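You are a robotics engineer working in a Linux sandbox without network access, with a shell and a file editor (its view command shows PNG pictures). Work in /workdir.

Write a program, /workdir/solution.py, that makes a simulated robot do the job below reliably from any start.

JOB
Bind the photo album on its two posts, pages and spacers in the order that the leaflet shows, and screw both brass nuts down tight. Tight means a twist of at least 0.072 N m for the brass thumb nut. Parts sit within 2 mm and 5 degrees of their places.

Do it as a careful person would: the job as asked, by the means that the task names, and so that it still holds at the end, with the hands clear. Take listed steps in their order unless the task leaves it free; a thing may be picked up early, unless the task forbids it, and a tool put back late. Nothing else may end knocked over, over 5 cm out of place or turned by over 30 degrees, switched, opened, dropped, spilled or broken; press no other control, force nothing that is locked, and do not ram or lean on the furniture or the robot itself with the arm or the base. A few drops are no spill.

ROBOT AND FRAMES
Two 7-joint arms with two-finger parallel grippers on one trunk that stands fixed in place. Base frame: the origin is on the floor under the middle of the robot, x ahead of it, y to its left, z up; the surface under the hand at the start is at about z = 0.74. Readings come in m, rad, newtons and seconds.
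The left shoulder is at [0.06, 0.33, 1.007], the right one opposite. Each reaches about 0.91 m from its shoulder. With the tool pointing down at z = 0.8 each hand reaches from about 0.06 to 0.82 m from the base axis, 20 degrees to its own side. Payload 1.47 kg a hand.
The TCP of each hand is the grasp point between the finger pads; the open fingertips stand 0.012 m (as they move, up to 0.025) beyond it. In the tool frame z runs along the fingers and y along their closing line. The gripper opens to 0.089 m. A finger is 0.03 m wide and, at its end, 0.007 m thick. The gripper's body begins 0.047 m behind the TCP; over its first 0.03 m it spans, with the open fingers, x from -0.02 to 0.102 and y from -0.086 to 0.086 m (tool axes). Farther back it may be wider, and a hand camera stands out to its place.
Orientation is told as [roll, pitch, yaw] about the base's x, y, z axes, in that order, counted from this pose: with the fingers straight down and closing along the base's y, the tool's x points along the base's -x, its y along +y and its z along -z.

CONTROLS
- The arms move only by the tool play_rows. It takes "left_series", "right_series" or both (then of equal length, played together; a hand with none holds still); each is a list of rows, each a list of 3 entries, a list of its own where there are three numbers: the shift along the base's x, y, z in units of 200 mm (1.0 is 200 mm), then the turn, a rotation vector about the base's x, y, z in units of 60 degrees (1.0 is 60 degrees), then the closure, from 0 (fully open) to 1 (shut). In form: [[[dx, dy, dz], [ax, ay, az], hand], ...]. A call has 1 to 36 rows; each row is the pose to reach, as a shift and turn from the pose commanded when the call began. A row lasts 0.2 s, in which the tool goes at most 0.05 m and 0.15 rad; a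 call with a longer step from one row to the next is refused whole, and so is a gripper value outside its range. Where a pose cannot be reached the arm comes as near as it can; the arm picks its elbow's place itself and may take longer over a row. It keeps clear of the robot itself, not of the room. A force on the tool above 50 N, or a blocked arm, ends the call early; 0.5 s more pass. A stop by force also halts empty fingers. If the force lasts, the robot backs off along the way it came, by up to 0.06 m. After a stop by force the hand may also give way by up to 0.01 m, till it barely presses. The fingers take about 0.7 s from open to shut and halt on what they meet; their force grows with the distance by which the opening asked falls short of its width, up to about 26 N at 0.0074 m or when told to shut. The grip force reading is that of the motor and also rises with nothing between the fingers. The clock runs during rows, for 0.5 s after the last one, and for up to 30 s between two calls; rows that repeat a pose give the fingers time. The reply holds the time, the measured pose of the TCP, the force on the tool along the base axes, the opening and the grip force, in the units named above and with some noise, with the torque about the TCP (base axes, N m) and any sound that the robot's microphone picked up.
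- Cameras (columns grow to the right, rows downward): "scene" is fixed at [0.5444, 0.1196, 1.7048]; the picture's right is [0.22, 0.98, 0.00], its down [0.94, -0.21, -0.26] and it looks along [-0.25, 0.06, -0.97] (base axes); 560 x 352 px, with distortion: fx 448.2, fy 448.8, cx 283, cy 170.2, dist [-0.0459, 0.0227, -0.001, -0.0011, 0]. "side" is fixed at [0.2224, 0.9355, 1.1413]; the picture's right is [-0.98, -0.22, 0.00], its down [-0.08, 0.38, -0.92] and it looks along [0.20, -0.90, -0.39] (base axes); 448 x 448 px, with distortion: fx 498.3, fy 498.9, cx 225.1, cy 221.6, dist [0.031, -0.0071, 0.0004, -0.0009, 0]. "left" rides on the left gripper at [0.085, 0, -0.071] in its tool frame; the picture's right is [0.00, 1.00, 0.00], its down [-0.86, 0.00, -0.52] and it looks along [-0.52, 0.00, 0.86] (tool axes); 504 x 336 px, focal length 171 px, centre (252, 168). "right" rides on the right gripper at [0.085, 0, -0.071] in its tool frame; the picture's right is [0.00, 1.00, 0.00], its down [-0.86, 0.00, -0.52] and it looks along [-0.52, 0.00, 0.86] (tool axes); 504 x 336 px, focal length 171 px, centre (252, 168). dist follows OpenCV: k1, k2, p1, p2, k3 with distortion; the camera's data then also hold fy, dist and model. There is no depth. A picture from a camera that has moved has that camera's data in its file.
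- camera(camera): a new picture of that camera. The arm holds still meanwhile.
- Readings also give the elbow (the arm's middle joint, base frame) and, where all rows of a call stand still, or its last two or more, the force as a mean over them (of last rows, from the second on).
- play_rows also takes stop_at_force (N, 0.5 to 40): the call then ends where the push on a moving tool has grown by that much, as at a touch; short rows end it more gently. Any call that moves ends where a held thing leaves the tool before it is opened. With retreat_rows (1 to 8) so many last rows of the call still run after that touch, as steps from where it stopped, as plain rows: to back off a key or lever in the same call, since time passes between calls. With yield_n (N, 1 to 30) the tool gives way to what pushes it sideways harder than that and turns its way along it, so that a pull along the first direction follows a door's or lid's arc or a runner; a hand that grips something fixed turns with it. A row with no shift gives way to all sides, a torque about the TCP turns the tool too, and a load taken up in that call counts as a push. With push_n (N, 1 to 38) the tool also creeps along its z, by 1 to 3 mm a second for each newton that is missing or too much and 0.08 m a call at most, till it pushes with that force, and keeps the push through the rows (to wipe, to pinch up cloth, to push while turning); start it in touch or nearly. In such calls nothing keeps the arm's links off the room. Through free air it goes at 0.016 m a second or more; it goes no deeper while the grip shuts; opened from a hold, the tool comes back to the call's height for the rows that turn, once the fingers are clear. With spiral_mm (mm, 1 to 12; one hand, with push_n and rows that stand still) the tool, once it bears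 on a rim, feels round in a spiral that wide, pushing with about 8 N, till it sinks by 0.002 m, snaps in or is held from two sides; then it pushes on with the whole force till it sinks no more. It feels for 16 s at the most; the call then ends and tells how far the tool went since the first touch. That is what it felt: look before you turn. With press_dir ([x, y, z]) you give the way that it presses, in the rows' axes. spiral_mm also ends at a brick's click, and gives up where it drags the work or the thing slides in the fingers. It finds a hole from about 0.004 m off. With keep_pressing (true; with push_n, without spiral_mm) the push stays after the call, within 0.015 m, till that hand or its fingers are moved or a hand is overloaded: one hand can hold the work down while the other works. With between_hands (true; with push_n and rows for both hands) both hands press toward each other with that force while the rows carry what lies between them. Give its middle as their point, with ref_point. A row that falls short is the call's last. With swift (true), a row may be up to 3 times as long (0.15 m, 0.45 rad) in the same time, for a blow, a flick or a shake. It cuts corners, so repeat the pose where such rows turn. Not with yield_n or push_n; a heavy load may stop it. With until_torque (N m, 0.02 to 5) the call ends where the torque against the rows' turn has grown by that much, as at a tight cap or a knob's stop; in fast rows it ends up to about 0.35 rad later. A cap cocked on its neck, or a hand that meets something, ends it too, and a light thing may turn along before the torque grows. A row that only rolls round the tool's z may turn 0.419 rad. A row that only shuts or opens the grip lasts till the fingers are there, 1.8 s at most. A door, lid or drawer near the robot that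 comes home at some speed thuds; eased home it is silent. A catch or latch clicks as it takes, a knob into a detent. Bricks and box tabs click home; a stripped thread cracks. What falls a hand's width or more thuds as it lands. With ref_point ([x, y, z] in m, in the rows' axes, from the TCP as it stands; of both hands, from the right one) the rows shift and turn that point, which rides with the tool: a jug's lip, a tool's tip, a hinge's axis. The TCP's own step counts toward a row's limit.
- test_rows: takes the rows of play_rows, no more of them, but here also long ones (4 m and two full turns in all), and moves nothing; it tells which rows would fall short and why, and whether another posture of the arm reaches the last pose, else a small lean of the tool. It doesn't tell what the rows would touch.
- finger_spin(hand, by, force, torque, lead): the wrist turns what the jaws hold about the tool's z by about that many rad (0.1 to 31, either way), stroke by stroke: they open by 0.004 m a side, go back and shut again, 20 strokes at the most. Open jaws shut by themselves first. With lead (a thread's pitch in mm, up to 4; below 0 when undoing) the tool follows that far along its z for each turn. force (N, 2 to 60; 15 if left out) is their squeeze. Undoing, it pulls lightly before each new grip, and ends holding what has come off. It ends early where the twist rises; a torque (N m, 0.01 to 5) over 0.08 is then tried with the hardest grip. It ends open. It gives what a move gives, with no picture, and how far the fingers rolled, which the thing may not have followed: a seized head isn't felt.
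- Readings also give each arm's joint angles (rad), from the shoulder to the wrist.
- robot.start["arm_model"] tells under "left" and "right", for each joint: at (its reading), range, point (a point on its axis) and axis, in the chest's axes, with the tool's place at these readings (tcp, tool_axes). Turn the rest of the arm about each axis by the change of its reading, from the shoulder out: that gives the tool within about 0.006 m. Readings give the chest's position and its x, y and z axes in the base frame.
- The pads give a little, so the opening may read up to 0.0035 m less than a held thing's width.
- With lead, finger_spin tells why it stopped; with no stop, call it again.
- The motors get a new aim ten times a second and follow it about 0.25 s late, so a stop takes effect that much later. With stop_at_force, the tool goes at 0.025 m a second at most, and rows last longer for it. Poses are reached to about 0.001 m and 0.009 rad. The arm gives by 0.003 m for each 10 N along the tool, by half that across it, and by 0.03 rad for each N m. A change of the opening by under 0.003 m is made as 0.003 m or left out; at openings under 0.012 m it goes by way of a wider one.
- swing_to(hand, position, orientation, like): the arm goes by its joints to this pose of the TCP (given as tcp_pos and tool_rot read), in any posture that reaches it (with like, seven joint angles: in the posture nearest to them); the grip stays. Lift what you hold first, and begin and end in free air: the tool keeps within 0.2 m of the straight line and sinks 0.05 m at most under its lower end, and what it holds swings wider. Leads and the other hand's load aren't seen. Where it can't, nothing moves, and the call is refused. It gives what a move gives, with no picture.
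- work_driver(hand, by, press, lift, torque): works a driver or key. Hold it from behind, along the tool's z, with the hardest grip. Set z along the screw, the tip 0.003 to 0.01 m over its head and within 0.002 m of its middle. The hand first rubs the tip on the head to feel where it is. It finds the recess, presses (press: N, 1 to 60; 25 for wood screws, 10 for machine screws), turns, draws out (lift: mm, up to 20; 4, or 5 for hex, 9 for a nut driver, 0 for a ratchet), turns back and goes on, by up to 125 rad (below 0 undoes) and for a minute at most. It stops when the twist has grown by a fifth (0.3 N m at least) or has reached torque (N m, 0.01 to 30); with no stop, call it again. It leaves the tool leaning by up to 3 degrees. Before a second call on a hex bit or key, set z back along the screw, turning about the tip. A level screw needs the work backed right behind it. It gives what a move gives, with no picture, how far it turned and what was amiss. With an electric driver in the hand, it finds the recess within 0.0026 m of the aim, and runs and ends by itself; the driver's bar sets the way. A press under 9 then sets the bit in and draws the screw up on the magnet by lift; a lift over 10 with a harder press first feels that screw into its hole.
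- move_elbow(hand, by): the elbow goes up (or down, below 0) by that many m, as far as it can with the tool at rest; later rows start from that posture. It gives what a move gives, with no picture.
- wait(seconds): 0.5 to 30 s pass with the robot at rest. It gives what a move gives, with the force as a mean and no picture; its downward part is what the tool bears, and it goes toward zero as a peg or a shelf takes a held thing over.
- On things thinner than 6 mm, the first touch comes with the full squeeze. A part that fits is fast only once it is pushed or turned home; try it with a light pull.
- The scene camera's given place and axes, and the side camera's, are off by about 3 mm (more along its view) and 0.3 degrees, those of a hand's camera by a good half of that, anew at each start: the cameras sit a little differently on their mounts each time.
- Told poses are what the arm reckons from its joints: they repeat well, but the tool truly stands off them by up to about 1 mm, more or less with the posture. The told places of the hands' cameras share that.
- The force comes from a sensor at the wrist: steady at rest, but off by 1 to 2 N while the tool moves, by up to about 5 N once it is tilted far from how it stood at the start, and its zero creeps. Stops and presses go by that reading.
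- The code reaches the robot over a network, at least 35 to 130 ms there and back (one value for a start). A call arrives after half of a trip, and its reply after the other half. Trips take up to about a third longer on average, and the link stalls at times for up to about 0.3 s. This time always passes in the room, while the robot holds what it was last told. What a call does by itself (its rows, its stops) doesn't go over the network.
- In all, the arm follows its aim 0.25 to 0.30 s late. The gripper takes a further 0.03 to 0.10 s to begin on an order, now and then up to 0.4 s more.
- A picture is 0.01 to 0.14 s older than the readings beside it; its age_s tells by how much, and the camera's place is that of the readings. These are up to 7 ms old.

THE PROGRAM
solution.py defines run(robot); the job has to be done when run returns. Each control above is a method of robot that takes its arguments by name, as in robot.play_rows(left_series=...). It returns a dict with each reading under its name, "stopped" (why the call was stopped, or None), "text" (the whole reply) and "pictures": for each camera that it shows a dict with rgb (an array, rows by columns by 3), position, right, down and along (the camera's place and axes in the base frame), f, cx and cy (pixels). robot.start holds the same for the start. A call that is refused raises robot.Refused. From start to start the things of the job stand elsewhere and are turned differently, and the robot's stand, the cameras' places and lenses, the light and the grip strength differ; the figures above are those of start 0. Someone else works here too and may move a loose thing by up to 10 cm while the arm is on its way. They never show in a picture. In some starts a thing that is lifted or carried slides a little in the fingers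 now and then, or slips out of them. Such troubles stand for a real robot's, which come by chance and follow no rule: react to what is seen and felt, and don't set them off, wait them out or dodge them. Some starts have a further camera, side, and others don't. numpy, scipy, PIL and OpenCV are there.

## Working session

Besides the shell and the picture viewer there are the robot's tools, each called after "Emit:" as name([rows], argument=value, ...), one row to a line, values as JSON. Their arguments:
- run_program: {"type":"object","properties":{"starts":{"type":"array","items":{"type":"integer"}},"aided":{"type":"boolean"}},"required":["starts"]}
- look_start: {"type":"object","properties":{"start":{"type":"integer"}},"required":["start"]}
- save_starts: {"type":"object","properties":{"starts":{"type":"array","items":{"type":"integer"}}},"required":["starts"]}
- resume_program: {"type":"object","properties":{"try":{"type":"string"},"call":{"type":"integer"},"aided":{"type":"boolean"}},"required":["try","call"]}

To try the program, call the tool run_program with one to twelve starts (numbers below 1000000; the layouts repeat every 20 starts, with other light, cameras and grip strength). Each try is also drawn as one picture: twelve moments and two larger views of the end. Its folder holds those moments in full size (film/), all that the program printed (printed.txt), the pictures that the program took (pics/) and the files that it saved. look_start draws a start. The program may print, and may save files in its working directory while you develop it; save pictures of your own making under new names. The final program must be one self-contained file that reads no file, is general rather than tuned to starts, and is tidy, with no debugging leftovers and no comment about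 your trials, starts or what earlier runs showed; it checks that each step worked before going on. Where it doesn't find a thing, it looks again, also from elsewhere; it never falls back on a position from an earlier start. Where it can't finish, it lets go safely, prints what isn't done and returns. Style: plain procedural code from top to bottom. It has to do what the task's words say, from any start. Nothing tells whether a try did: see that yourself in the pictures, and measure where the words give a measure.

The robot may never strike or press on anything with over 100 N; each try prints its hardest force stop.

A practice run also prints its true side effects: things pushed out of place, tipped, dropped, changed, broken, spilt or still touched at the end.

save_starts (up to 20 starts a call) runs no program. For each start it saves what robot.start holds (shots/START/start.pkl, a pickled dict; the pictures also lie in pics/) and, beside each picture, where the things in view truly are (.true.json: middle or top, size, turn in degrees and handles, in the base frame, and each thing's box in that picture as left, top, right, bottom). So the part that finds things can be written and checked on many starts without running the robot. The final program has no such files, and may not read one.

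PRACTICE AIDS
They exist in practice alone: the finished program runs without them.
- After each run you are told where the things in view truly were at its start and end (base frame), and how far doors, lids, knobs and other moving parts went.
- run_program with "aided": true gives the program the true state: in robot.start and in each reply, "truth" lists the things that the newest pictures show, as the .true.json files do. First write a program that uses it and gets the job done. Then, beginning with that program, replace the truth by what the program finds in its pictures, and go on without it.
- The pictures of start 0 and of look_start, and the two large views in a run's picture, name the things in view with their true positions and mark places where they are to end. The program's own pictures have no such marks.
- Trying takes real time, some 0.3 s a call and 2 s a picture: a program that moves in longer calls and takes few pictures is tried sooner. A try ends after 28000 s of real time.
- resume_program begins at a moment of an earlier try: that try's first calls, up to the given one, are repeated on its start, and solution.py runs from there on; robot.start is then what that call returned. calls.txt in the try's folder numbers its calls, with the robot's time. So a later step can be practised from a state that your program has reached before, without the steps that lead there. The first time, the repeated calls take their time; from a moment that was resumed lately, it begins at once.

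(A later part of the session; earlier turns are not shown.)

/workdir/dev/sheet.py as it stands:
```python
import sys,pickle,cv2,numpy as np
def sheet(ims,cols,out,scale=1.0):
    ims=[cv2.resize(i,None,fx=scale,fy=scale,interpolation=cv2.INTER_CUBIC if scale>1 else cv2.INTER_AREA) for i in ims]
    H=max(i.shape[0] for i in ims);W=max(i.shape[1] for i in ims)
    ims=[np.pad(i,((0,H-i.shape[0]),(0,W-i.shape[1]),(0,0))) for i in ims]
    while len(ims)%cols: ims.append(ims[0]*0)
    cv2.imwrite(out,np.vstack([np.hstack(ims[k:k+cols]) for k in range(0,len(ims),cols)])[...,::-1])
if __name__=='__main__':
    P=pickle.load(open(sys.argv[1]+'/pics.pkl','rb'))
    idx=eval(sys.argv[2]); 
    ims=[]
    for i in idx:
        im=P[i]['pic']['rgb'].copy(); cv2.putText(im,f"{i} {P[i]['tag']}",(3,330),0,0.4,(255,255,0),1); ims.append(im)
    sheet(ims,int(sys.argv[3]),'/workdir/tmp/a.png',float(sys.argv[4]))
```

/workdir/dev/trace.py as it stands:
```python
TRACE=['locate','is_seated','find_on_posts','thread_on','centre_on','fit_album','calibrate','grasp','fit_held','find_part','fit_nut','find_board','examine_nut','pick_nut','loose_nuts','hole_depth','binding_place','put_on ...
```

```bash
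cd /workdir; cat src/e_stack.py
```

```text
# ---------------------------------------------------------------- stacking

def binding_place():
    """Where to bind the album: aslant, with its tail by the pages' board, which keeps it from turning with the nuts.

    Where that is too far for the right arm, it lies nearer, with its side by the board's corner.
    """
    board = state["boards"][0]
    for slant, along_album, along_board in ((20, -107, 15), (25, -87, 0), (40, -87, 0)):
        axes = rotation(np.radians(-slant) * UP)
        stop = np.array([along_board - BOARD_HALF[0], -BOARD_HALF[1], 0])
        place = board @ frame((stop - axes @ [along_album, PLATE["back"]["half"] + 4, 0]) * MM, axes)
        if reach("right", place[:3, 3]) < 0.68:
            break
    return flat([*place[:2, 3], TABLE], yaw_of(place))


def move_album(hand):
    """Take the album by its two posts to the binding place: the bare back is carried, a filled one is slid."""
    edges = [side * (POST_Y + (POST_RADIUS if state["posts"][side] == "bare" else NUT_RADIUS)) for side in (1, -1)]
    width, middle = edges[0] - edges[1], frame([0, np.mean(edges) * MM, 0])
    z = TABLE + (max(stack_height(state["stack"]) + 1.5, 15) + finger_length(width)) * MM
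    grasp(hand, over(state["album"] @ middle, 0, z), width + 0.5, 12)
    lift = 0.002 if state["stack"] else 0.026
    carry(hand, over(state["place"] @ middle, 0, z + min(lift, 0.006)), z + lift)
    lower(hand, z - 0.002, 1.5)
    let_go(hand)
    state["album"] = state["place"]


def top_of(parts):
    """The uppermost of the album's parts, and its pose on the album."""
    part = (["back"] + parts)[-1]
    return part, state["album"] @ frame([0, 0, (stack_height(parts) - PLATE[kind_of(part)]["thick"]) * MM])


def measure_album(hand):
    """Measure the album again, after it may have shifted a little. Tells whether it is there."""
    pics = look_along(hand, state["album"])
    part, pose = top_of(state["stack"])
    pose, _ = fit(pics, pose, lambda eye: plate_edges(part, eye), (4, 4, 0, 0, 0, 6), (12, 8, 5, 3), colour_of(part))
    album, share = fit_album(pics, pose)
    if share > 0.55:
        state["album"] = album
    return share > 0.55


def find_album(hand):
    """Look for the album around its last place, by the uppermost part that is longer than a spacer."""
    part, pose = top_of(state["stack"][:-1] if state["stack"][-1:] == ["spacer"] else state["stack"])
    found = centre_on(hand, part, pose)
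    if found:
        state["album"] = flat([*found[1][:2, 3], TABLE], yaw_of(found[1]))
    return bool(found) and measure_album(hand)


def is_in_place():
    """Whether the album lies near enough to the binding place for the board to stop its tail."""
    offset = np.linalg.inv(state["place"]) @ state["album"]
    slack = 2.5 if state["stack"] else 1
    return np.linalg.norm(offset[:2, 3]) < 0.012 * slack and abs(yaw_of(offset)) < 0.12 * slack


def refind_album(hand=None):
    """Make sure where the album lies. Returns the hand that is over it."""
    if "album" in state:
        hand = hand or nearer_hand(state["album"][:3, 3])
        if measure_album(hand) or find_album(hand):
            return hand
        if state["stack"]:
            raise Failed("the album was not found again")
    hand, state["album"] = locate("back")
    return hand


def place_album():
    """See to it that the album lies at the binding place."""
    for _ in range(5):
        hand = refind_album()
        if is_in_place():
            return
        try:
            move_album(hand)
        except Failed as trouble:
            print("The album: %s." % trouble)
            state["album"] = flat([*measured(hand)[:2, 3], TABLE], yaw_of(measured(hand)) + PI)
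            put_down(hand)
    raise Failed("the album could not be put in place")


def put_down(hand):
    """Lower whatever a hand holds onto what lies below it, and take the hand away."""
    if is_holding(hand):
        attempt(lower, hand, TABLE + finger_length(opening(hand)) * MM, 2.5)
    attempt(let_go, hand)


def floor_under(position):
    """The height of what bears a loose thing that lies at a position."""
    for count in range(len(state["stack"]), -1, -1):
        parts = state["stack"][:count]
        top = TABLE + stack_height(parts) * MM
        tail, head = PLATE[kind_of(top_of(parts)[0])]["x"]
        if covers(state["album"], (tail - 15, head), 30, position) and position[2] > top - 4 * MM:
            return top
    return BOARD if position[2] > BOARD - 2.5 * MM else TABLE


def pick_part(hand, part, pose):
    """Take a flat part by its edges. Returns its pose in the tool's frame, and a picture of it as it was taken."""
    grip = PLATE[kind_of(part)]["grip"]
    underside = place_of(pose, (grip, 0, 0))
    floor = floor_under(underside)
    tips = max(underside[2] - 3.5 * MM, floor)
    grasp(hand, over(pose, grip, tips + finger_length(56) * MM), 56, floor=tips < floor + 2 * MM, spare=6)
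    pic = look(hand)
    return fit_held(pic, part, np.linalg.inv(measured(hand)) @ pose, 0.5)[0], pic


def straddle(hand, above, width):
    """Feel for the floor on either side of a thing below the tool.

    Returns the tool's pose, rolled to one side, at which each fingertip stands on its own floor.
    """
    def rolled(roll, z, gap):
        return at_height(above, z) @ frame([0, 0, 0], rotation([roll, 0, 0])) @ frame([0, 0, -finger_length(gap) * MM])

    gap, floors = width + 10, []
    set_gap(hand, gap)
    for side in (1, -1):
        move(hand, rolled(0.24 * side, TABLE + 0.04, gap), step=10)
        lower(hand, rolled(0.24 * side, TABLE, gap)[2, 3], 2)
        floors.append(place_of(measured(hand), (0, side * (gap / 2 + 7), finger_length(gap)))[2])
        rise(hand, rolled(0.24 * side, TABLE + 0.04, gap)[2, 3], step=10)
    note("floors", np.round(floors, 4) * 1000)
    return rolled(np.arctan((floors[1] - floors[0]) / ((gap + 5) * MM)), np.mean(floors), width)


def other_grips(part, pose):
    """Ways to take a part that lies awkwardly: the place's x and y (mm), the fingers' turn, and the width (mm)."""
    if part == "spacer":
        turn = -np.copysign(PI / 2, yaw_of(pose))
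        return [(0, y, turn, 22) for y in (0, 28, -28)] + [(x, 0, 0, 56) for x in (17, -17)]
    last = (-122, TAB[part], 0, 14) if part in PAGES else (-108, 0, 0, 56)
    return [(x, 0, 0, 56) for x in (-45, -85, 12)] + [last, (-12, 0, 0, 56)]


def lay_clear(hand, part, pose, count):
    """Take a part by one of its other grips, and lay it on the table between the boards."""
    x, y, turn, width = other_grips(part, pose)[count]
    grip = flat([x * MM, y * MM, 0], turn)
    clear = blend(*state["boards"], 0.5) @ frame([(65 - np.mean(PLATE[kind_of(part)]["x"])) * MM, 0, 0])
    state["lost"][part] = pose
    try:
        travel(hand, over(pose @ grip, 0))
        grasp(hand, straddle(hand, over(pose @ grip, 0), width), width, floor=True, spare=6)
        carry(hand, over(clear @ grip, 0, TABLE + 0.045), CARRY)
        state["lost"][part] = clear
    except Failed as trouble:
        print("The %s: %s." % (part, trouble))
    put_down(hand)


def locate_clear(part, misses):
    """Find a part, given the poses at which it could not be taken. One that seems stuck is first laid elsewhere."""
    hand, pose = locate(part)
    if len(misses) > 1 or any(apart(pose[:3, 3], miss[:3, 3]) < 0.012 for miss in misses):
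        for count in range(5):
            before = pose
            lay_clear(hand, part, pose, count)
            hand, pose = locate(part)
            if apart(pose[:3, 3], before[:3, 3]) > 0.012:
                break
    return hand, pose


def sight_posts(pic):
    album, share = fit_album([pic], state["album"])
    if share < 0.5:
        raise Failed("the album is not where it was")
    state["album"] = album


def thread_on(hand, part, hold, taken):
    """Carry a held part to the album, lower its holes over the posts and let it go.

    A hole can catch on a post's tip, or on the shoulder below its thread; it is then tried a little to the side.
    """
    plate = PLATE[kind_of(part)]
    seat, height, centre, stalls = stack_height(state["stack"]), POST_TOP, np.zeros(2), 0

    def holding_at(x, y, z):
        return state["album"] @ frame(np.array([x, y, z + plate["under"]]) * MM) @ np.linalg.inv(hold)

    def view_from(view):
        carry(hand, view, view[2, 3])
        pic = look(hand)
        if part != "spacer" and droop(taken, pic, hold) > 0.12:
            raise Failed("it has slid in the fingers")
        return pic

    high = holding_at(-40, 0, CARRY_CLEAR)
    view_from(at_height(state["aim"][hand], high[2, 3]))
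    view_from(high)
    for count, probe in enumerate(np.array(PROBES * 2)):
        on_tips = height > POST_TOP - 4
        if on_tips and count % 3 == 0:
            pic = view_from(holding_at(-40, 0, POST_TOP + 9))
            hold, _ = fit_held(pic, part, hold, 0.5 + min(count, 6) / 3)
            sight_posts(hide(pic, pic["tool"] @ hold, plate["x"], plate["half"], (-plate["under"], plate["thick"])))
        centre = probe if on_tips else centre
        aim = centre if on_tips else 0.7 * centre + 0.6 * probe
        move(hand, holding_at(*aim, POST_TOP + 4 if on_tips else height + 2.5), step=12)
        lower(hand, holding_at(0, 0, seat + 3)[2, 3], 1.3)
        height = (measured(hand)[2, 3] - holding_at(0, 0, 0)[2, 3]) / MM
        note("probe", part, aim, ((np.linalg.inv(state["album"]) @ measured(hand) @ hold)[:2, 3] / MM).round(1), round(height, 1), "ok" if height < min(seat + 6.5, POST_SHOULDER - 3) else "tip" if height > POST_TOP - 4 else "shoulder")
        stalls += height < POST_SHOULDER - 3
        if stalls and (height < seat + 6.5 or stalls > 3):
            let_go(hand)
            return
        rise(hand, holding_at(0, 0, height + (5 if height > POST_TOP - 4 else 2.5))[2, 3], step=3)
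    raise Failed("the holes did not go over the posts")


def colour_share(pics, pose, part):
    """How much of a part's colour the pictures show between the holes of a pose."""
    points = place_of(pose, [[(x, y, 3) for x in range(-7, 8, 2)] for y in range(-10, 11, 2)])
    return np.mean([sample(likeness(pic, colour_of(part)), project(pic, points)).mean() for pic in pics])


def find_on_posts(hand, part):
    """A part's pose on the posts, down on the stack or caught above it; None if it is not there."""
    pics = look_along(hand, state["album"])
    _, seat = top_of(state["stack"] + [part])
    tail = PLATE[kind_of(part)]["x"][0]
    lifts = np.array([POST_SHOULDER, POST_TOP]) - stack_height(state["stack"])
    starts = [seat @ frame([x * MM, 0, 0]) for x in (0, -14, -20, -26)]
    starts += [seat @ frame(lift * MM * UP, rotation([roll, lift / tail * (part != "spacer"), 0]))
               for lift in lifts for roll in (0, 0.12, -0.12)]
    fits = [fit(pics, start, lambda eye: plate_edges(part, eye), (1.5, 1.5, 3, 3, 2, 3), (5, 3, 2), colour_of(part))
            for start in starts]
    pose, share = max(fits, key=lambda result: result[1] + 0.1 * (result is fits[0]))
    note('seated', part, _show(np.linalg.inv(seat) @ pose), share, colour_share(pics, pose, part), [t['foot_top_z'] for T, t in true_poses(part) if apart(T[:3, 3], seat[:3, 3]) < 0.01], seat[2, 3])
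    shown = colour_share(pics, pose, part) > max(colour_share(pics, pose, top_of(state["stack"])[0]), 0.2)
    return pose if shown and share > 0.35 and apart(pose[:3, 3], seat[:3, 3]) < 8 * MM else None


def is_seated(part, pose):
    """Whether a part at a pose lies down on the stack, with the posts through its holes."""
    offset = np.linalg.inv(top_of(state["stack"] + [part])[1]) @ pose
    return (np.linalg.norm(offset[:2, 3]) < 3.5 * MM and abs(yaw_of(offset)) < 0.08
            and offset[2, 3] < 0.55 * (POST_SHOULDER - stack_height(state["stack"])) * MM)


def return_part(hand, part, taken):
    """After a failed step, put a part that is still held back where it was taken, or note where it fell.

    It is carried high, as its tail may hang down.
    """
    if is_holding(hand):
        away = apart(state["aim"][hand][:3, 3], taken[:3, 3]) > 0.01
        attempt(carry, hand, at_height(taken, taken[2, 3] + 0.008), SWING if away else TRAVEL)
    at = measured(hand)
    state["lost"][part] = flat([*place_of(at, (-PLATE[kind_of(part)]["grip"], 0, 0))[:2], BOARD], yaw_of(at) + PI)
    put_down(hand)


def add_part(part):
    """Thread a part on the posts. One that stays caught on them is taken again from there."""
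    pose, misses, homes = None, [], {}
    for _ in range(8):
        if pose is None:
            hand, pose = locate_clear(part, misses)
        misses = misses[-1:] + [pose]
        try:
            hold, pic = pick_part(hand, part, pose)
            misses = []
            homes.setdefault(hand, state["aim"][hand])
            state["taken"].append(pose)
            thread_on(hand, part, hold, pic)
        except Failed as trouble:
            print("The %s: %s." % (part, trouble))
            return_part(hand, part, state["aim"][hand] if misses else homes[hand])
        pose = attempt(find_on_posts, hand, part)
        if pose is None or not is_seated(part, pose):
            refind_album(hand)
            pose = find_on_posts(hand, part)
        if pose is not None and is_seated(part, pose):
            state["lost"].pop(part, None)
            state["stack"].append(part)
            return
        if misses and part != "spacer":
            pose = None
    raise Failed("it could not be threaded on the posts")
```

View /workdir/runs/048_start5020/film.png

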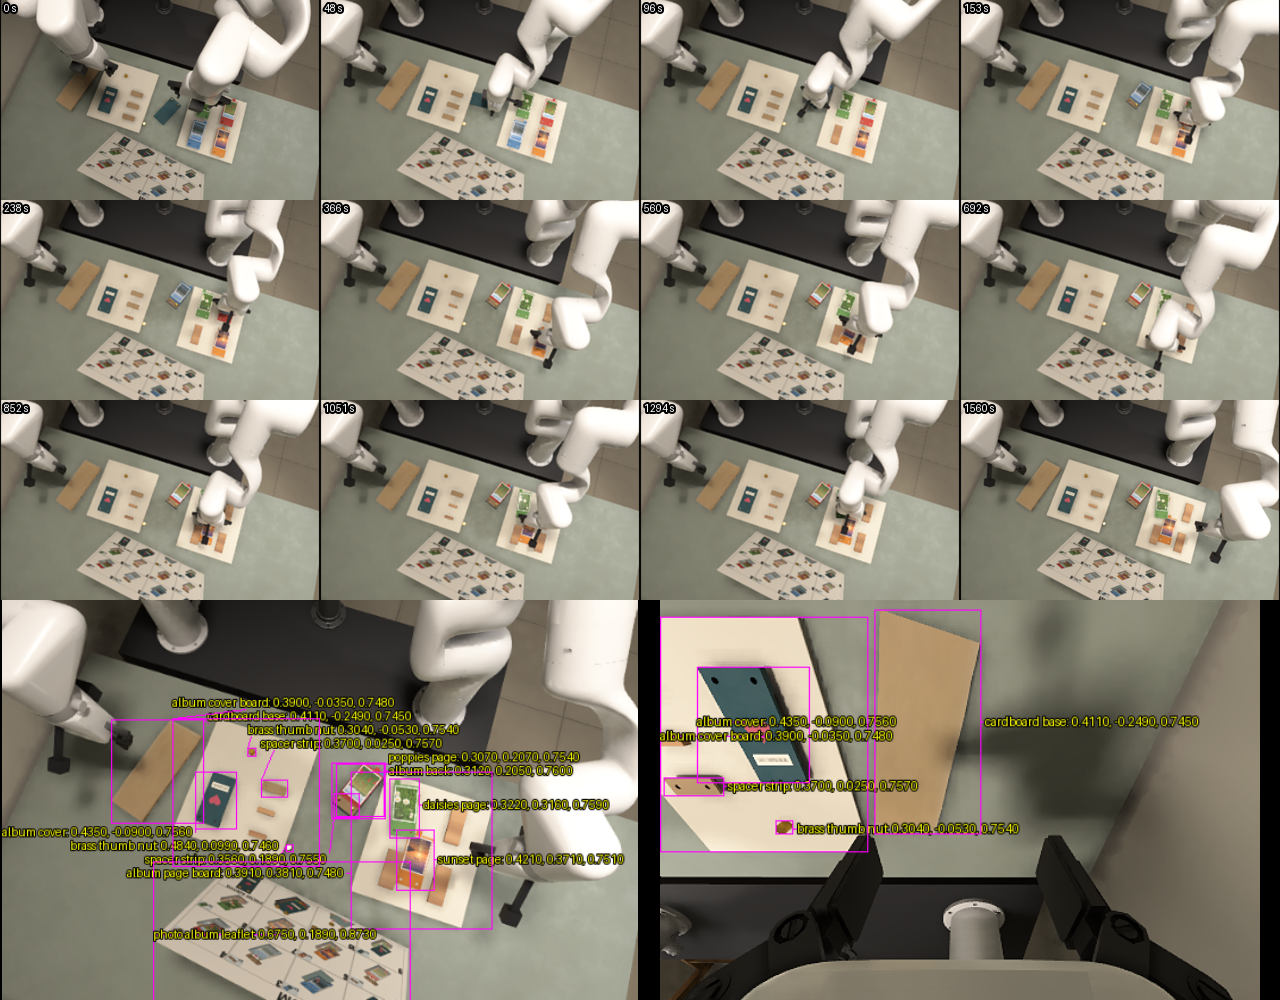

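```bash
cd /workdir; ls runs/048_start5020/pics | head -400 | tr '\n' ' '; echo; ls runs/048_start5020/film; sed -n 1,5p runs/048_start5020/calls.txt; cat dev/off.py; cat build.sh
```

```text
000_left.json 000_left.png 000_right.json 000_right.png 000_scene.json 000_scene.png 000_side.json 000_side.png 006_left.json 006_left.png 007_right.json 007_right.png 008_scene.json 008_scene.png 013_left.json 013_left.png 017_left.json 017_left.png 019_left.json 019_left.png 032_left.json 032_left.png 034_left.json 034_left.png 051_left.json 051_left.png 053_left.json 053_left.png 058_left.json 058_left.png 061_left.json 061_left.png 068_left.json 068_left.png 072_left.json 072_left.png 074_left.json 074_left.png 076_left.json 076_left.png 084_left.json 084_left.png 087_left.json 087_left.png 091_left.json 091_left.png 094_left.json 094_left.png 1003_left.json 1003_left.png 1005_left.json 1005_left.png 101_left.json 101_left.png 1024_left.json 1024_left.png 1026_left.json 1026_left.png 1035_left.json 1035_left.png 1038_left.json 1038_left.png 1040_left.json 1040_left.png 1042_left.json 1042_left.png 1044_left.json 1044_left.png 1046_left.json 1046_left.png 104_left.json 104_left.png 1050_left.json 1050_left.png 1052_left.json 1052_left.png 1071_left.json 1071_left.png 1073_left.json 1073_left.png 107_left.json 107_left.png 1093_left.json 1093_left.png 1095_left.json 1095_left.png 109_left.json 109_left.png 1114_left.json 1114_left.png 1116_left.json 1116_left.png 1135_left.json 1135_left.png 1137_left.json 1137_left.png 1157_left.json 1157_left.png 1159_left.json 1159_left.png 1168_left.json 1168_left.png 1170_left.json 1170_left.png 1172_left.json 1172_left.png 1174_left.json 1174_left.png 1176_left.json 1176_left.png 1178_left.json 1178_left.png 120_left.json 120_left.png 122_left.json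 122_left.png 127_left.json 127_left.png 129_left.json 129_left.png 136_left.json 136_left.png 139_left.json 139_left.png 147_left.json 147_left.png 149_left.json 149_left.png 152_left.json 152_left.png 154_left.json 154_left.png 156_left.json 156_left.png 158_left.json 158_left.png 163_left.json 163_left.png 165_left.json 165_left.png 167_left.json 167_left.png 177_left.json 177_left.png 179_left.json 179_left.png 181_left.json 181_left.png 183_left.json 183_left.png 185_left.json 185_left.png 188_left.json 188_left.png 192_left.json 192_left.png 194_left.json 194_left.png 221_left.json 221_left.png 223_left.json 223_left.png 230_left.json 230_left.png 234_left.json 234_left.png 236_left.json 236_left.png 238_left.json 238_left.png 254_left.json 254_left.png 256_left.json 256_left.png 261_left.json 261_left.png 263_left.json 263_left.png 269_left.json 269_left.png 273_left.json 273_left.png 275_left.json 275_left.png 277_left.json 277_left.png 290_left.json 290_left.png 303_left.json 303_left.png 309_left.json 309_left.png 311_left.json 311_left.png 316_left.json 316_left.png 318_left.json 318_left.png 324_left.json 324_left.png 327_left.json 327_left.png 335_left.json 335_left.png 337_left.json 337_left.png 339_left.json 339_left.png 341_left.json 341_left.png 343_left.json 343_left.png 345_left.json 345_left.png 349_left.json 349_left.png 351_left.json 351_left.png 353_left.json 353_left.png 363_left.json 363_left.png 365_left.json 365_left.png 367_left.json 367_left.png 369_left.json 369_left.png 371_left.json 371_left.png 373_left.json 373_left.png 377_left.json 377_left.png 380_left.json 380_left.png 400_left.json 400_left.png 402_left.json 402_left.png 422_left.json 422_left.png 424_left.json 424_left.png 444_left.json 444_left.png 446_left.json 446_left.png 467_left.json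 467_left.png 469_left.json 469_left.png 489_left.json 489_left.png 491_left.json 491_left.png 500_left.json 500_left.png 502_left.json 502_left.png 504_left.json 504_left.png 506_left.json 506_left.png 508_left.json 508_left.png 510_left.json 510_left.png 514_left.json 514_left.png 516_left.json 516_left.png 536_left.json 536_left.png 538_left.json 538_left.png 558_left.json 558_left.png 560_left.json 560_left.png 580_left.json 580_left.png 582_left.json 582_left.png 602_left.json 602_left.png 604_left.json 604_left.png 624_left.json 624_left.png 626_left.json 626_left.png 635_left.json 635_left.png 637_left.json 637_left.png 639_left.json 639_left.png 641_left.json 641_left.png 643_left.json 643_left.png 645_left.json 645_left.png 650_left.json 650_left.png 652_left.json 652_left.png 671_left.json 671_left.png 673_left.json 673_left.png 693_left.json 693_left.png 695_left.json 695_left.png 715_left.json 715_left.png 717_left.json 717_left.png 736_left.json 736_left.png 738_left.json 738_left.png 758_left.json 758_left.png 760_left.json 760_left.png 769_left.json 769_left.png 771_left.json 771_left.png 773_left.json 773_left.png 775_left.json 775_left.png 777_left.json 777_left.png 779_left.json 779_left.png 784_left.json 784_left.png 786_left.json 786_left.png 805_left.json 805_left.png 807_left.json 807_left.png 827_left.json 827_left.png 829_left.json 829_left.png 848_left.json 848_left.png 850_left.json 850_left.png 870_left.json 870_left.png 872_left.json 872_left.png 891_left.json 891_left.png 893_left.json 893_left.png 903_left.json 903_left.png 905_left.json 905_left.png 907_left.json 907_left.png 909_left.json 909_left.png 911_left.json 911_left.png 913_left.json 913_left.png 917_left.json 917_left.png 919_left.json 919_left.png 938_left.json 938_left.png 940_left.json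 940_left.png 960_left.json 960_left.png 962_left.json 962_left.png 981_left.json 981_left.png 983_left.json 983_left.png 
00_0s.png
01_48s.png
02_96s.png
03_153s.png
04_238s.png
05_366s.png
06_560s.png
07_692s.png
08_852s.png
09_1051s.png
10_1294s.png
11_1560s.png
1 3.8 s swing_to
2 5.0 s play_rows
3 9.2 s swing_to
4 10.4 s play_rows
5 10.5 s camera
"""offline harness: exec src, load recorded pictures"""
import sys,glob,pickle,time,os
sys.path.insert(0,'/workdir/dev')
for f in sorted(glob.glob('/workdir/src/[a-z]_*.py')): exec(compile(open(f).read(),f,'exec'))
from sheet import sheet
np.set_printoptions(precision=2,suppress=True,linewidth=200)
NAME={'blue':'lake page','red':'poppies page','orange':'sunset page','green':'daisies page','spacer':'spacer strip','cover':'album cover','back':'album back'}
_c={}
def rec(run):
    if run not in _c:
        if len(_c)>3: _c.clear()
        _c[run]=pickle.load(open(f'/workdir/runs/{run}/pics.pkl','rb'))
    return _c[run]
def get(run,k):
    P=rec(run)[k]
    state.update(now=P['state'],mount=P['mount'],balance=dict(P['balance']),album=P.get('album'),stack=P.get('stack'))
    return prepare(P['cam'],{'pictures':{P['cam']:P['pic']}})
def tposes(part):
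    out=[]
    for t in state['now'].get('truth') or []:
        if t['name']==NAME.get(part,'brass thumb nut'):
            off={'page':52,'spacer':0,'cover':47,'back':47}.get(kind_of(part),0)
            T=flat(t['centre'],np.radians(t['yaw']+90)); out.append((flat(place_of(T,(off,0,0)),yaw_of(T)),t))
    return out
def crop(pic,box,s=5,marks=(),gain=1.0):
    x0,y0,x1,y1=[int(v) for v in box]
    im=cv2.copyMakeBorder(pic['rgb'],200,200,200,200,cv2.BORDER_CONSTANT)[y0+200:y1+200,x0+200:x1+200]
    im=np.uint8(np.clip(255*(im/255.)**(1/gain),0,255))
    im=cv2.resize(im,None,fx=s,fy=s,interpolation=cv2.INTER_CUBIC)
    for pts,col in marks:
        for p in project(pic,pts).reshape(-1,2):
            cv2.circle(im,(int(((p[0]-x0+0.5)*s-0.5)*16),int(((p[1]-y0+0.5)*s-0.5)*16)),14,col,-1,cv2.LINE_AA,4)
    return im
def around(pic,point,w,h):
    c=project(pic,point); return (c[0]-w/2,c[1]-h/2,c[0]-w/2+w,c[1]-h/2+h)
def show(p): return f"{(p[:3,3]*1e3).round(1).tolist()} yaw {np.degrees(yaw_of(p)):.1f} roll {np.degrees(p[2,1]):.1f} pitch {np.degrees(-p[2,0]):.1f}"
def eye_of(pic,pose): return place_of(np.linalg.inv(pose),pic['position']/MM)/MM
import json
def load(run,name,gap=88.9):
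    """a picture of a run without recorder; set state['mount'] and state['balance'] through begin()"""
    d=f'/workdir/runs/{run}/pics/{name}'; cam=name.split('_')[1]
    pic={k:(np.array(v) if isinstance(v,list) else v) for k,v in json.load(open(d+'.json')).items()}
    pic['rgb']=cv2.cvtColor(cv2.imread(d+'.png'),cv2.COLOR_BGR2RGB)
    if cam in HANDS:
        c,s=np.cos(0.5411),np.sin(0.5411)
        x=-c*pic['down']-s*pic['along']; z=-s*pic['down']+c*pic['along']
        R=Rotation.from_matrix(np.stack([x,pic['right'],z],1)).as_matrix()
        state.setdefault('now',{}).update({cam+'_tcp_pos':pic['position']-R@[0.085,0,-0.071],cam+'_width':gap*MM,
            cam+'_tool_rot':Rotation.from_matrix(R@np.diag([-1.,1,-1])).as_euler('xyz')})
    return prepare(cam,{'pictures':{cam:pic}})
def begin(run):
    state.update(mount={},balance={},now={},stack=[],posts={1:'bare',-1:'bare'})
    for h in HANDS: calibrate(h,load(run,'000_'+h))
def use(P):
    state.update(now=P['state'],mount=P['mount'],balance=dict(P['balance']),album=P.get('album'),stack=P.get('stack'))
    return prepare(P['cam'],{'pictures':{P['cam']:P['pic']}})
_show=show
#!/bin/bash
# usage: build.sh [final | extra dev file]
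cd /workdir
if [ "$1" = final ]; then cat src/[a-z]_*.py | grep -vE '^\s*note\(' > solution.py
else ( cat src/[a-z]_*.py; for f in "$@"; do cat $f; done; cat dev/trace.py dev/tail.py ) > solution.py; fi
python3 -m py_compile solution.py && wc -l solution.py
```

```bash
cd /workdir; cat dev/sheet.py; python3 - <<'E'
import cv2,numpy as np
d='runs/048_start5020/pics/'
names=['303','318','327','349','351','353','377','380','400','402','1157','1159']
ims=[]
for n in names:
    im=cv2.imread(d+n+'_left.png'); cv2.putText(im,n,(5,20),0,0.7,(0,255,255),2); ims.append(im)
rows=[np.hstack(ims[i:i+3]) for i in range(0,12,3)]
cv2.imwrite('/tmp/v.png',np.vstack(rows))
E
sed -n 280,400p runs/048_start5020/calls.txt | tr '\n' ';'
```

```text
import sys,pickle,cv2,numpy as np
def sheet(ims,cols,out,scale=1.0):
    ims=[cv2.resize(i,None,fx=scale,fy=scale,interpolation=cv2.INTER_CUBIC if scale>1 else cv2.INTER_AREA) for i in ims]
    H=max(i.shape[0] for i in ims);W=max(i.shape[1] for i in ims)
    ims=[np.pad(i,((0,H-i.shape[0]),(0,W-i.shape[1]),(0,0))) for i in ims]
    while len(ims)%cols: ims.append(ims[0]*0)
    cv2.imwrite(out,np.vstack([np.hstack(ims[k:k+cols]) for k in range(0,len(ims),cols)])[...,::-1])
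if __name__=='__main__':
    P=pickle.load(open(sys.argv[1]+'/pics.pkl','rb'))
    idx=eval(sys.argv[2]); 
    ims=[]
    for i in idx:
        im=P[i]['pic']['rgb'].copy(); cv2.putText(im,f"{i} {P[i]['tag']}",(3,330),0,0.4,(255,255,0),1); ims.append(im)
    sheet(ims,int(sys.argv[3]),'/workdir/tmp/a.png',float(sys.argv[4]))
280 368.7 s play_rows;281 370.1 s play_rows;282 372.5 s play_rows;283 373.9 s play_rows;284 375.4 s play_rows;285 375.5 s camera;286 377.6 s play_rows;287 378.6 s play_rows;288 378.6 s camera;289 380.3 s play_rows;290 381.7 s play_rows;291 382.9 s play_rows;292 384.1 s play_rows;293 385.4 s swing_to;294 386.6 s play_rows;295 386.7 s camera;296 387.9 s play_rows;297 388.0 s camera;298 389.2 s play_rows;299 389.3 s camera;300 390.5 s play_rows;301 390.6 s camera;302 391.9 s play_rows;303 391.9 s camera;304 393.2 s play_rows;305 393.2 s camera;306 396.2 s play_rows;307 397.4 s swing_to;308 398.6 s play_rows;309 398.7 s camera;310 400.1 s play_rows;311 400.2 s camera;312 401.6 s play_rows;313 401.7 s camera;314 402.8 s play_rows;315 404.2 s play_rows;316 406.3 s play_rows;317 407.7 s play_rows;318 409.5 s play_rows;319 410.9 s play_rows;320 412.2 s swing_to;321 413.4 s play_rows;322 413.5 s camera;323 414.7 s play_rows;324 414.8 s camera;325 416.1 s play_rows;326 416.1 s camera;327 417.3 s play_rows;328 417.4 s camera;329 418.7 s play_rows;330 418.8 s camera;331 420.0 s play_rows;332 420.1 s camera;333 423.2 s play_rows;334 425.2 s swing_to;335 427.2 s play_rows;336 427.3 s camera;337 428.8 s play_rows;338 428.8 s camera;339 430.0 s play_rows;340 431.0 s play_rows;341 432.4 s play_rows;342 434.0 s play_rows;343 436.5 s play_rows;344 437.7 s play_rows;345 439.3 s play_rows;346 441.9 s play_rows;347 443.1 s play_rows;348 444.3 s play_rows;349 445.4 s play_rows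;350 448.1 s play_rows;351 449.1 s play_rows;352 450.6 s play_rows;353 452.0 s play_rows;354 453.4 s play_rows;355 455.2 s play_rows;356 457.7 s play_rows;357 457.7 s camera;358 459.2 s play_rows;359 459.2 s camera;360 460.4 s play_rows;361 461.8 s play_rows;362 463.2 s play_rows;363 464.6 s play_rows;364 467.7 s play_rows;365 468.9 s play_rows;366 470.5 s play_rows;367 473.8 s play_rows;368 475.2 s play_rows;369 476.4 s play_rows;370 477.4 s play_rows;371 480.2 s play_rows;372 481.2 s play_rows;373 482.6 s play_rows;374 484.8 s play_rows;375 487.0 s play_rows;376 488.8 s play_rows;377 491.4 s play_rows;378 491.5 s camera;379 492.9 s play_rows;380 493.0 s camera;381 494.1 s play_rows;382 495.4 s play_rows;383 496.8 s play_rows;384 498.2 s play_rows;385 500.8 s play_rows;386 502.0 s play_rows;387 503.6 s play_rows;388 506.8 s play_rows;389 508.2 s play_rows;390 509.4 s play_rows;391 510.4 s play_rows;392 513.1 s play_rows;393 514.1 s play_rows;394 515.5 s play_rows;395 516.9 s play_rows;396 518.8 s play_rows;397 520.6 s play_rows;398 523.6 s play_rows;399 523.6 s camera;400 525.1 s play_rows;
```

View /tmp/v.png

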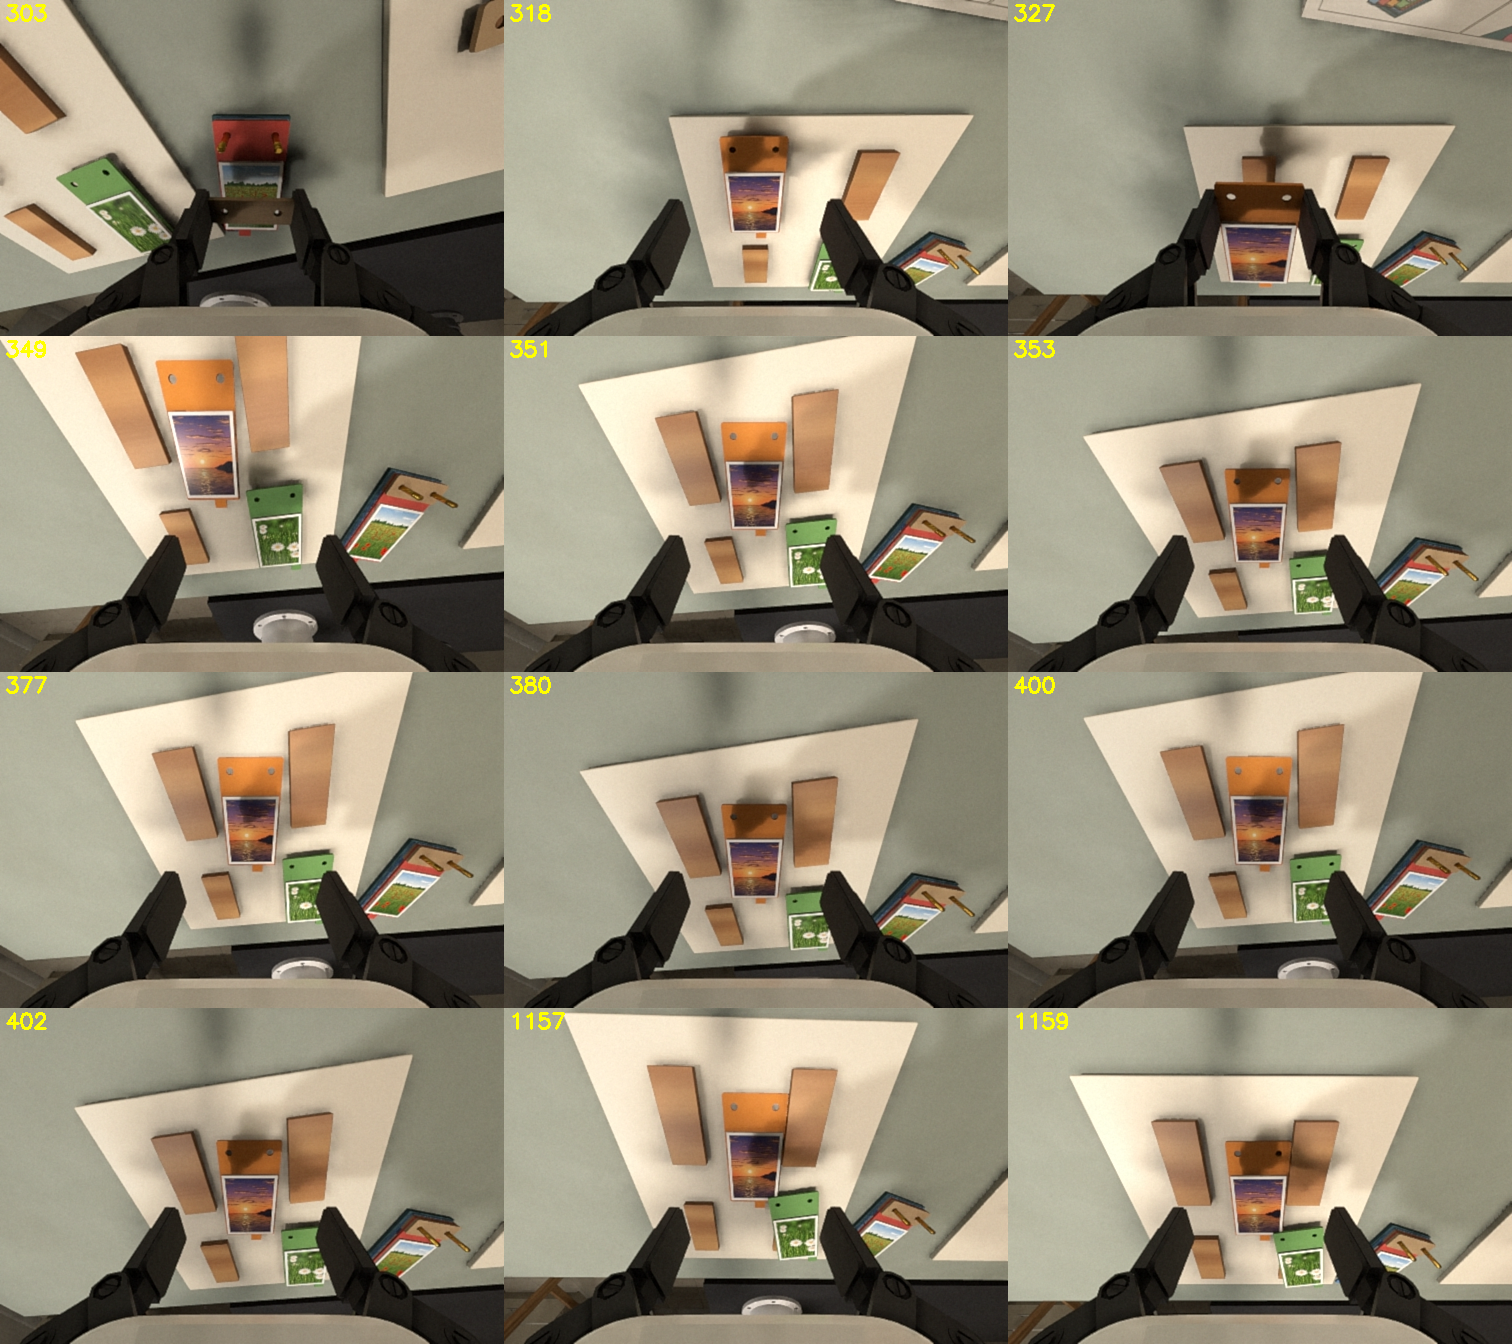

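```bash
cd /workdir; cat src/d_find.py src/h_run.py
```

```text
# ---------------------------------------------------------------- looking for the flat parts

def over(pose, x, z=TRAVEL):
    """The tool above a point x mm along a part, closing across it, with its camera on the spine's side."""
    return tool([*place_of(pose, (x, 0, 0))[:2], z], yaw_of(pose) + PI)


def middle_of(part, pose):
    return place_of(pose, (np.mean(PLATE[kind_of(part)]["x"]), 0, 0))


def reversed_pose(part, pose):
    """The pose, half a turn round, at which a part's plain plate would cover the same place."""
    tail, head = PLATE[kind_of(part)]["x"]
    return pose @ flat([(head + (STRIP_END if part in PAGES else tail)) * MM, 0, 0], PI)


def look_along(hand, pose):
    """Two close pictures of a flat part, or of the album, from different places."""
    pics = []
    for x in (-10, -55):
        travel(hand, over(pose, x, TRAVEL + 0.005))
        pics.append(look(hand))
    return pics


def ahead(points):
    """How far places lie beyond the middle of the boards, towards the leaflet that leans behind them."""
    return points[..., 0] - np.mean([board[0, 3] for board in state["boards"]])


def shows_posts(pic, pose):
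    """From 0 to 1, how much brass there is about where an album at this pose has the tops of its posts."""
    album, brass = flat([*pose[:2, 3], TABLE], yaw_of(pose)), cv2.blur(likeness(pic, "brass"), (3, 3))
    points = [[(x, side * POST_Y + y, POST_TOP - 3) for x in range(-6, 7) for y in range(-8, 9)] for side in (1, -1)]
    return sample(brass, project(pic, place_of(album, points))).max(1).mean()


def shows_holes(pic, pose):
    """From 0 to about 1, how much stands out from the plate about where a part at this pose has its holes."""
    spots = np.linalg.norm(cv2.GaussianBlur(pic["image"], (0, 0), 1.2) - cv2.medianBlur(pic["rgb"], 13), axis=2)
    points = [[(x, side * POST_Y + y, 3) for x in range(-4, 5) for y in range(-3, 4)] for side in (1, -1)]
    return sample(spots / 60, project(pic, place_of(pose, points))).max(1).min()


def right_way_round(pic, part, pose, rough):
    """A part's pose or its reverse, whichever shows the posts or holes; in doubt, the one nearer to a rough pose."""
    def evidence(way):
        if part == "spacer":
            return 0
        return shows_posts(pic, way) if part == "back" else shows_holes(pic, way) + 0.15 * (way is pose)

    return max((pose, reversed_pose(part, pose)),
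               key=lambda way: evidence(way) + 0.05 * np.cos(yaw_of(way) - yaw_of(rough)))


def survey(shift):
    """Pictures of the whole work place, from both hands and from above. The hand that is in the middle goes first."""
    for hand in sorted(HANDS, key=lambda hand: SIDE[hand] * (state["aim"][hand][1, 3] - 0.1)):
        swing(hand, tool(np.array([0.44, 0.1 + 0.22 * SIDE[hand], TABLE + 0.24]) + shift, PI, 0.3))
        set_gap(hand, FULL_GAP)
    state["survey"] = [look(hand) for hand in HANDS] + [look("scene")]


def find_board(pic):
    """The pose of the board below a hand's survey picture, or None. Its rim is lighter than the table beside it."""
    x, y = BOARD_HALF
    light = np.log(cv2.GaussianBlur(pic["image"][..., 0], (0, 0), 0.8) + 10)
    pic["like"]["light"] = np.clip((light - cv2.GaussianBlur(light, (0, 0), 4)) / 0.04, -1, 1)
    patches = [patch for side in (1, -1) for near, far, weight in ((-8, -1, 0.125), (1, 8, -0.125)) for patch in (
        ("light", *sorted((side * (x + near), side * (x + far))), -y, y, weight),
        ("light", -x, x, *sorted((side * (y + near), side * (y + far))), weight))]
    points = grid(pic["tool"][:2, 3], (0.4, 0.36), BOARD, 3 * MM)
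    score, yaw = match(pic, patches, points, np.radians(np.arange(-30, 31, 2)))
    score[np.abs(points[..., 1] - pic["tool"][1, 3]) > 0.2] = 0
    best = np.unravel_index(score.argmax(), score.shape)
    edges = np.vstack([edge for side in (1, -1) for edge in (
        line((side * x, -y, 0), (side * x, y, 0), (side, 0, 0), 30),
        line((-x, side * y, 0), (x, side * y, 0), (0, side, 0), 30))])
    pose, share = fit([pic], flat(points[best], yaw[best]), lambda eye: edges, (5, 5, 0, 0, 0, 3), (4, 2.5, 1.5))
    note("board", round(float(score[best]), 2), round(share, 2))
    return pose if share > 0.6 and score[best] > 0.3 else None


def merged(hits, distance):
    """Hits (score, place, ...) from several pictures, each thing once, the best first; agreement adds to the score."""
    kept = []
    for hit in sorted(hits, key=lambda hit: -hit[0]):
        twins = [entry for entry in kept if apart(entry[1], hit[1]) < distance]
        if twins:
            twins[0][0] += 0.3 * hit[0]
        else:
            kept.append(list(hit))
    return sorted(kept, key=lambda entry: -entry[0])


def find_boards():
    """The poses of the pages' board and of the cover's board."""
    for shift in SURVEYS:
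        survey(shift)
        boards = [find_board(pic) for pic in state["survey"][:2]]
        if all(board is not None for board in boards):
            return boards
    raise Failed("the two boards were not found")


def candidates(part, z):
    """Rough poses of a part in the survey's pictures, the likeliest first."""
    hits = [(score - 0.15 * (pic["camera"] == "scene"), pose[:3, 3], pose)
            for pic in state["survey"] for score, pose in search(pic, part, z)]
    return [pose for score, _, pose in merged(hits, 0.016) if score > 0.45]


def is_bound(pose):
    return bool(state["stack"]) and apart(pose[:3, 3], state["album"][:3, 3]) < 0.008


def centre_on(hand, part, rough):
    """Bring the camera over the holes or posts of a part that is near a rough pose.

    Returns the picture and the part's pose in it, or None if no such part is in view.
    """
    for _ in range(4):
        travel(hand, over(rough, -60, TRAVEL + 0.015))
        pic = look(hand)
        hits = search(pic, part, rough[2, 3], rough[:3, 3], (0.13, 0.13), 2 * MM)
        hits = [(score - 2 * apart(middle_of(part, pose), middle_of(part, rough)), pose) for score, pose in hits
                if score > 0.5 and not (part == "spacer" and is_bound(pose))]
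        if not hits:
            return None
        pose = right_way_round(pic, part, max(hits, key=lambda hit: hit[0])[1], rough)
        if apart(pose[:3, 3], rough[:3, 3]) < 0.015 and abs(wrap(yaw_of(pose) - yaw_of(rough))) < 0.25:
            return pic, pose
        rough = pose
    return None


def find_part(hand, part, rough):
    """The exact pose of a loose part, from two close pictures; None if it is not near the rough pose."""
    found = centre_on(hand, part, rough)
    if not found:
        return None
    above, pose = found
    pose, _ = fit_plate([above], part, pose, (4, 4, 0, 0, 0, 5))
    move(hand, over(pose, -25, TRAVEL - 0.005))
    pics, eye = [above, look(hand)], above["position"]
    floors = (TABLE,) if part == "back" else (RIBS, BOARD, TABLE, TABLE + stack_height(state["stack"]) * MM)
    level = [(z, 0, 0) for z in floors]
    leaning = [(TABLE + z * MM, roll, pitch) for z in (8, 18, 28, POST_TOP)
               for roll, pitch in ((0, -0.25), (0, 0.15), (0.25, 0), (-0.25, 0))]
    for lies, spread in ((level, (3, 3, 2, 1, 1, 4)), (leaning, (3, 3, 4, 6, 5, 4))):
        starts = [frame(eye + (pose[:3, 3] - eye) * (z - eye[2]) / (pose[2, 3] - eye[2]),
                        pose[:3, :3] @ rotation([roll, pitch, 0])) for z, roll, pitch in lies]
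        exact, share = max((fit_plate(pics, part, start, spread) for start in starts), key=lambda result: result[1])
        note("find", part, _show(exact), share)
        if share > 0.6:
            return exact
    return None


def locate(part):
    """Find a loose part exactly. Returns the hand that is over it, and its pose."""
    for shift in (None, *SURVEYS):
        if shift is not None:
            survey(shift)
        places = [state["lost"].pop(part)] if part in state["lost"] else []
        places += [pose for pose in candidates(part, TABLE if part == "back" else RIBS)
                   if not any(apart(pose[:3, 3], gone[:3, 3]) < 0.015 for gone in state["taken"] if shift is None)
                   and not (part == "spacer" and is_bound(pose))]
        for rough in places[:3]:
            if part == "spacer" and np.cos(yaw_of(rough)) < 0:
                rough = reversed_pose(part, rough)
            hand = nearer_hand(rough[:3, 3], state["place"][:3, 3])
            pose = attempt(find_part, hand, part, rough)
            if pose is not None:
                return hand, pose
    raise Failed("it was not found")


# ---------------------------------------------------------------- the job

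def start_up(robot):
    start = robot.start
    state.clear()
    state.update(robot=robot, now=start, model=start["arm_model"], gap={hand: FULL_GAP for hand in HANDS},
                 mount={}, balance={}, stack=[], posts={1: "bare", -1: "bare"}, lost={}, taken=[], nuts=[])
    state["aim"] = {hand: measured(hand) for hand in HANDS}
    for hand in HANDS:
        calibrate(hand, prepare(hand, start))


def set_out():
    state["boards"] = find_boards()
    state["place"] = binding_place()
    place_album()


def clear_hands():
    for hand in HANDS:
        try:
            if is_holding(hand) or state["aim"][hand][2, 3] < TRAVEL - 0.02:
                put_down(hand)
            park(hand)
        except Failed as trouble:
            print("The %s hand could not be taken clear: %s." % (hand, trouble))


def run(robot):
    start_up(robot)
    steps = [("lay out the album's back", set_out, ())]
    steps += [("thread on the " + part + " page" * (part in PAGES), add_part, (part,)) for part in ORDER]
    steps += [("screw on the %s nut" % name, add_nut, (side,)) for name, side in (("first", 1), ("second", -1))]
    steps += [("tighten the %s nut" % name, tighten, (side,)) for name, side in (("first", 1), ("second", -1))]
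    try:
        while steps:
            steps[0][1](*steps[0][2])
            steps.pop(0)
        print("The album is bound and both nuts are tight.")
    except Failed as trouble:
        print("Could not %s: %s." % (steps[0][0], trouble))
        print("Not done: " + "; ".join(step[0] for step in steps) + ".")
    clear_hands()
```

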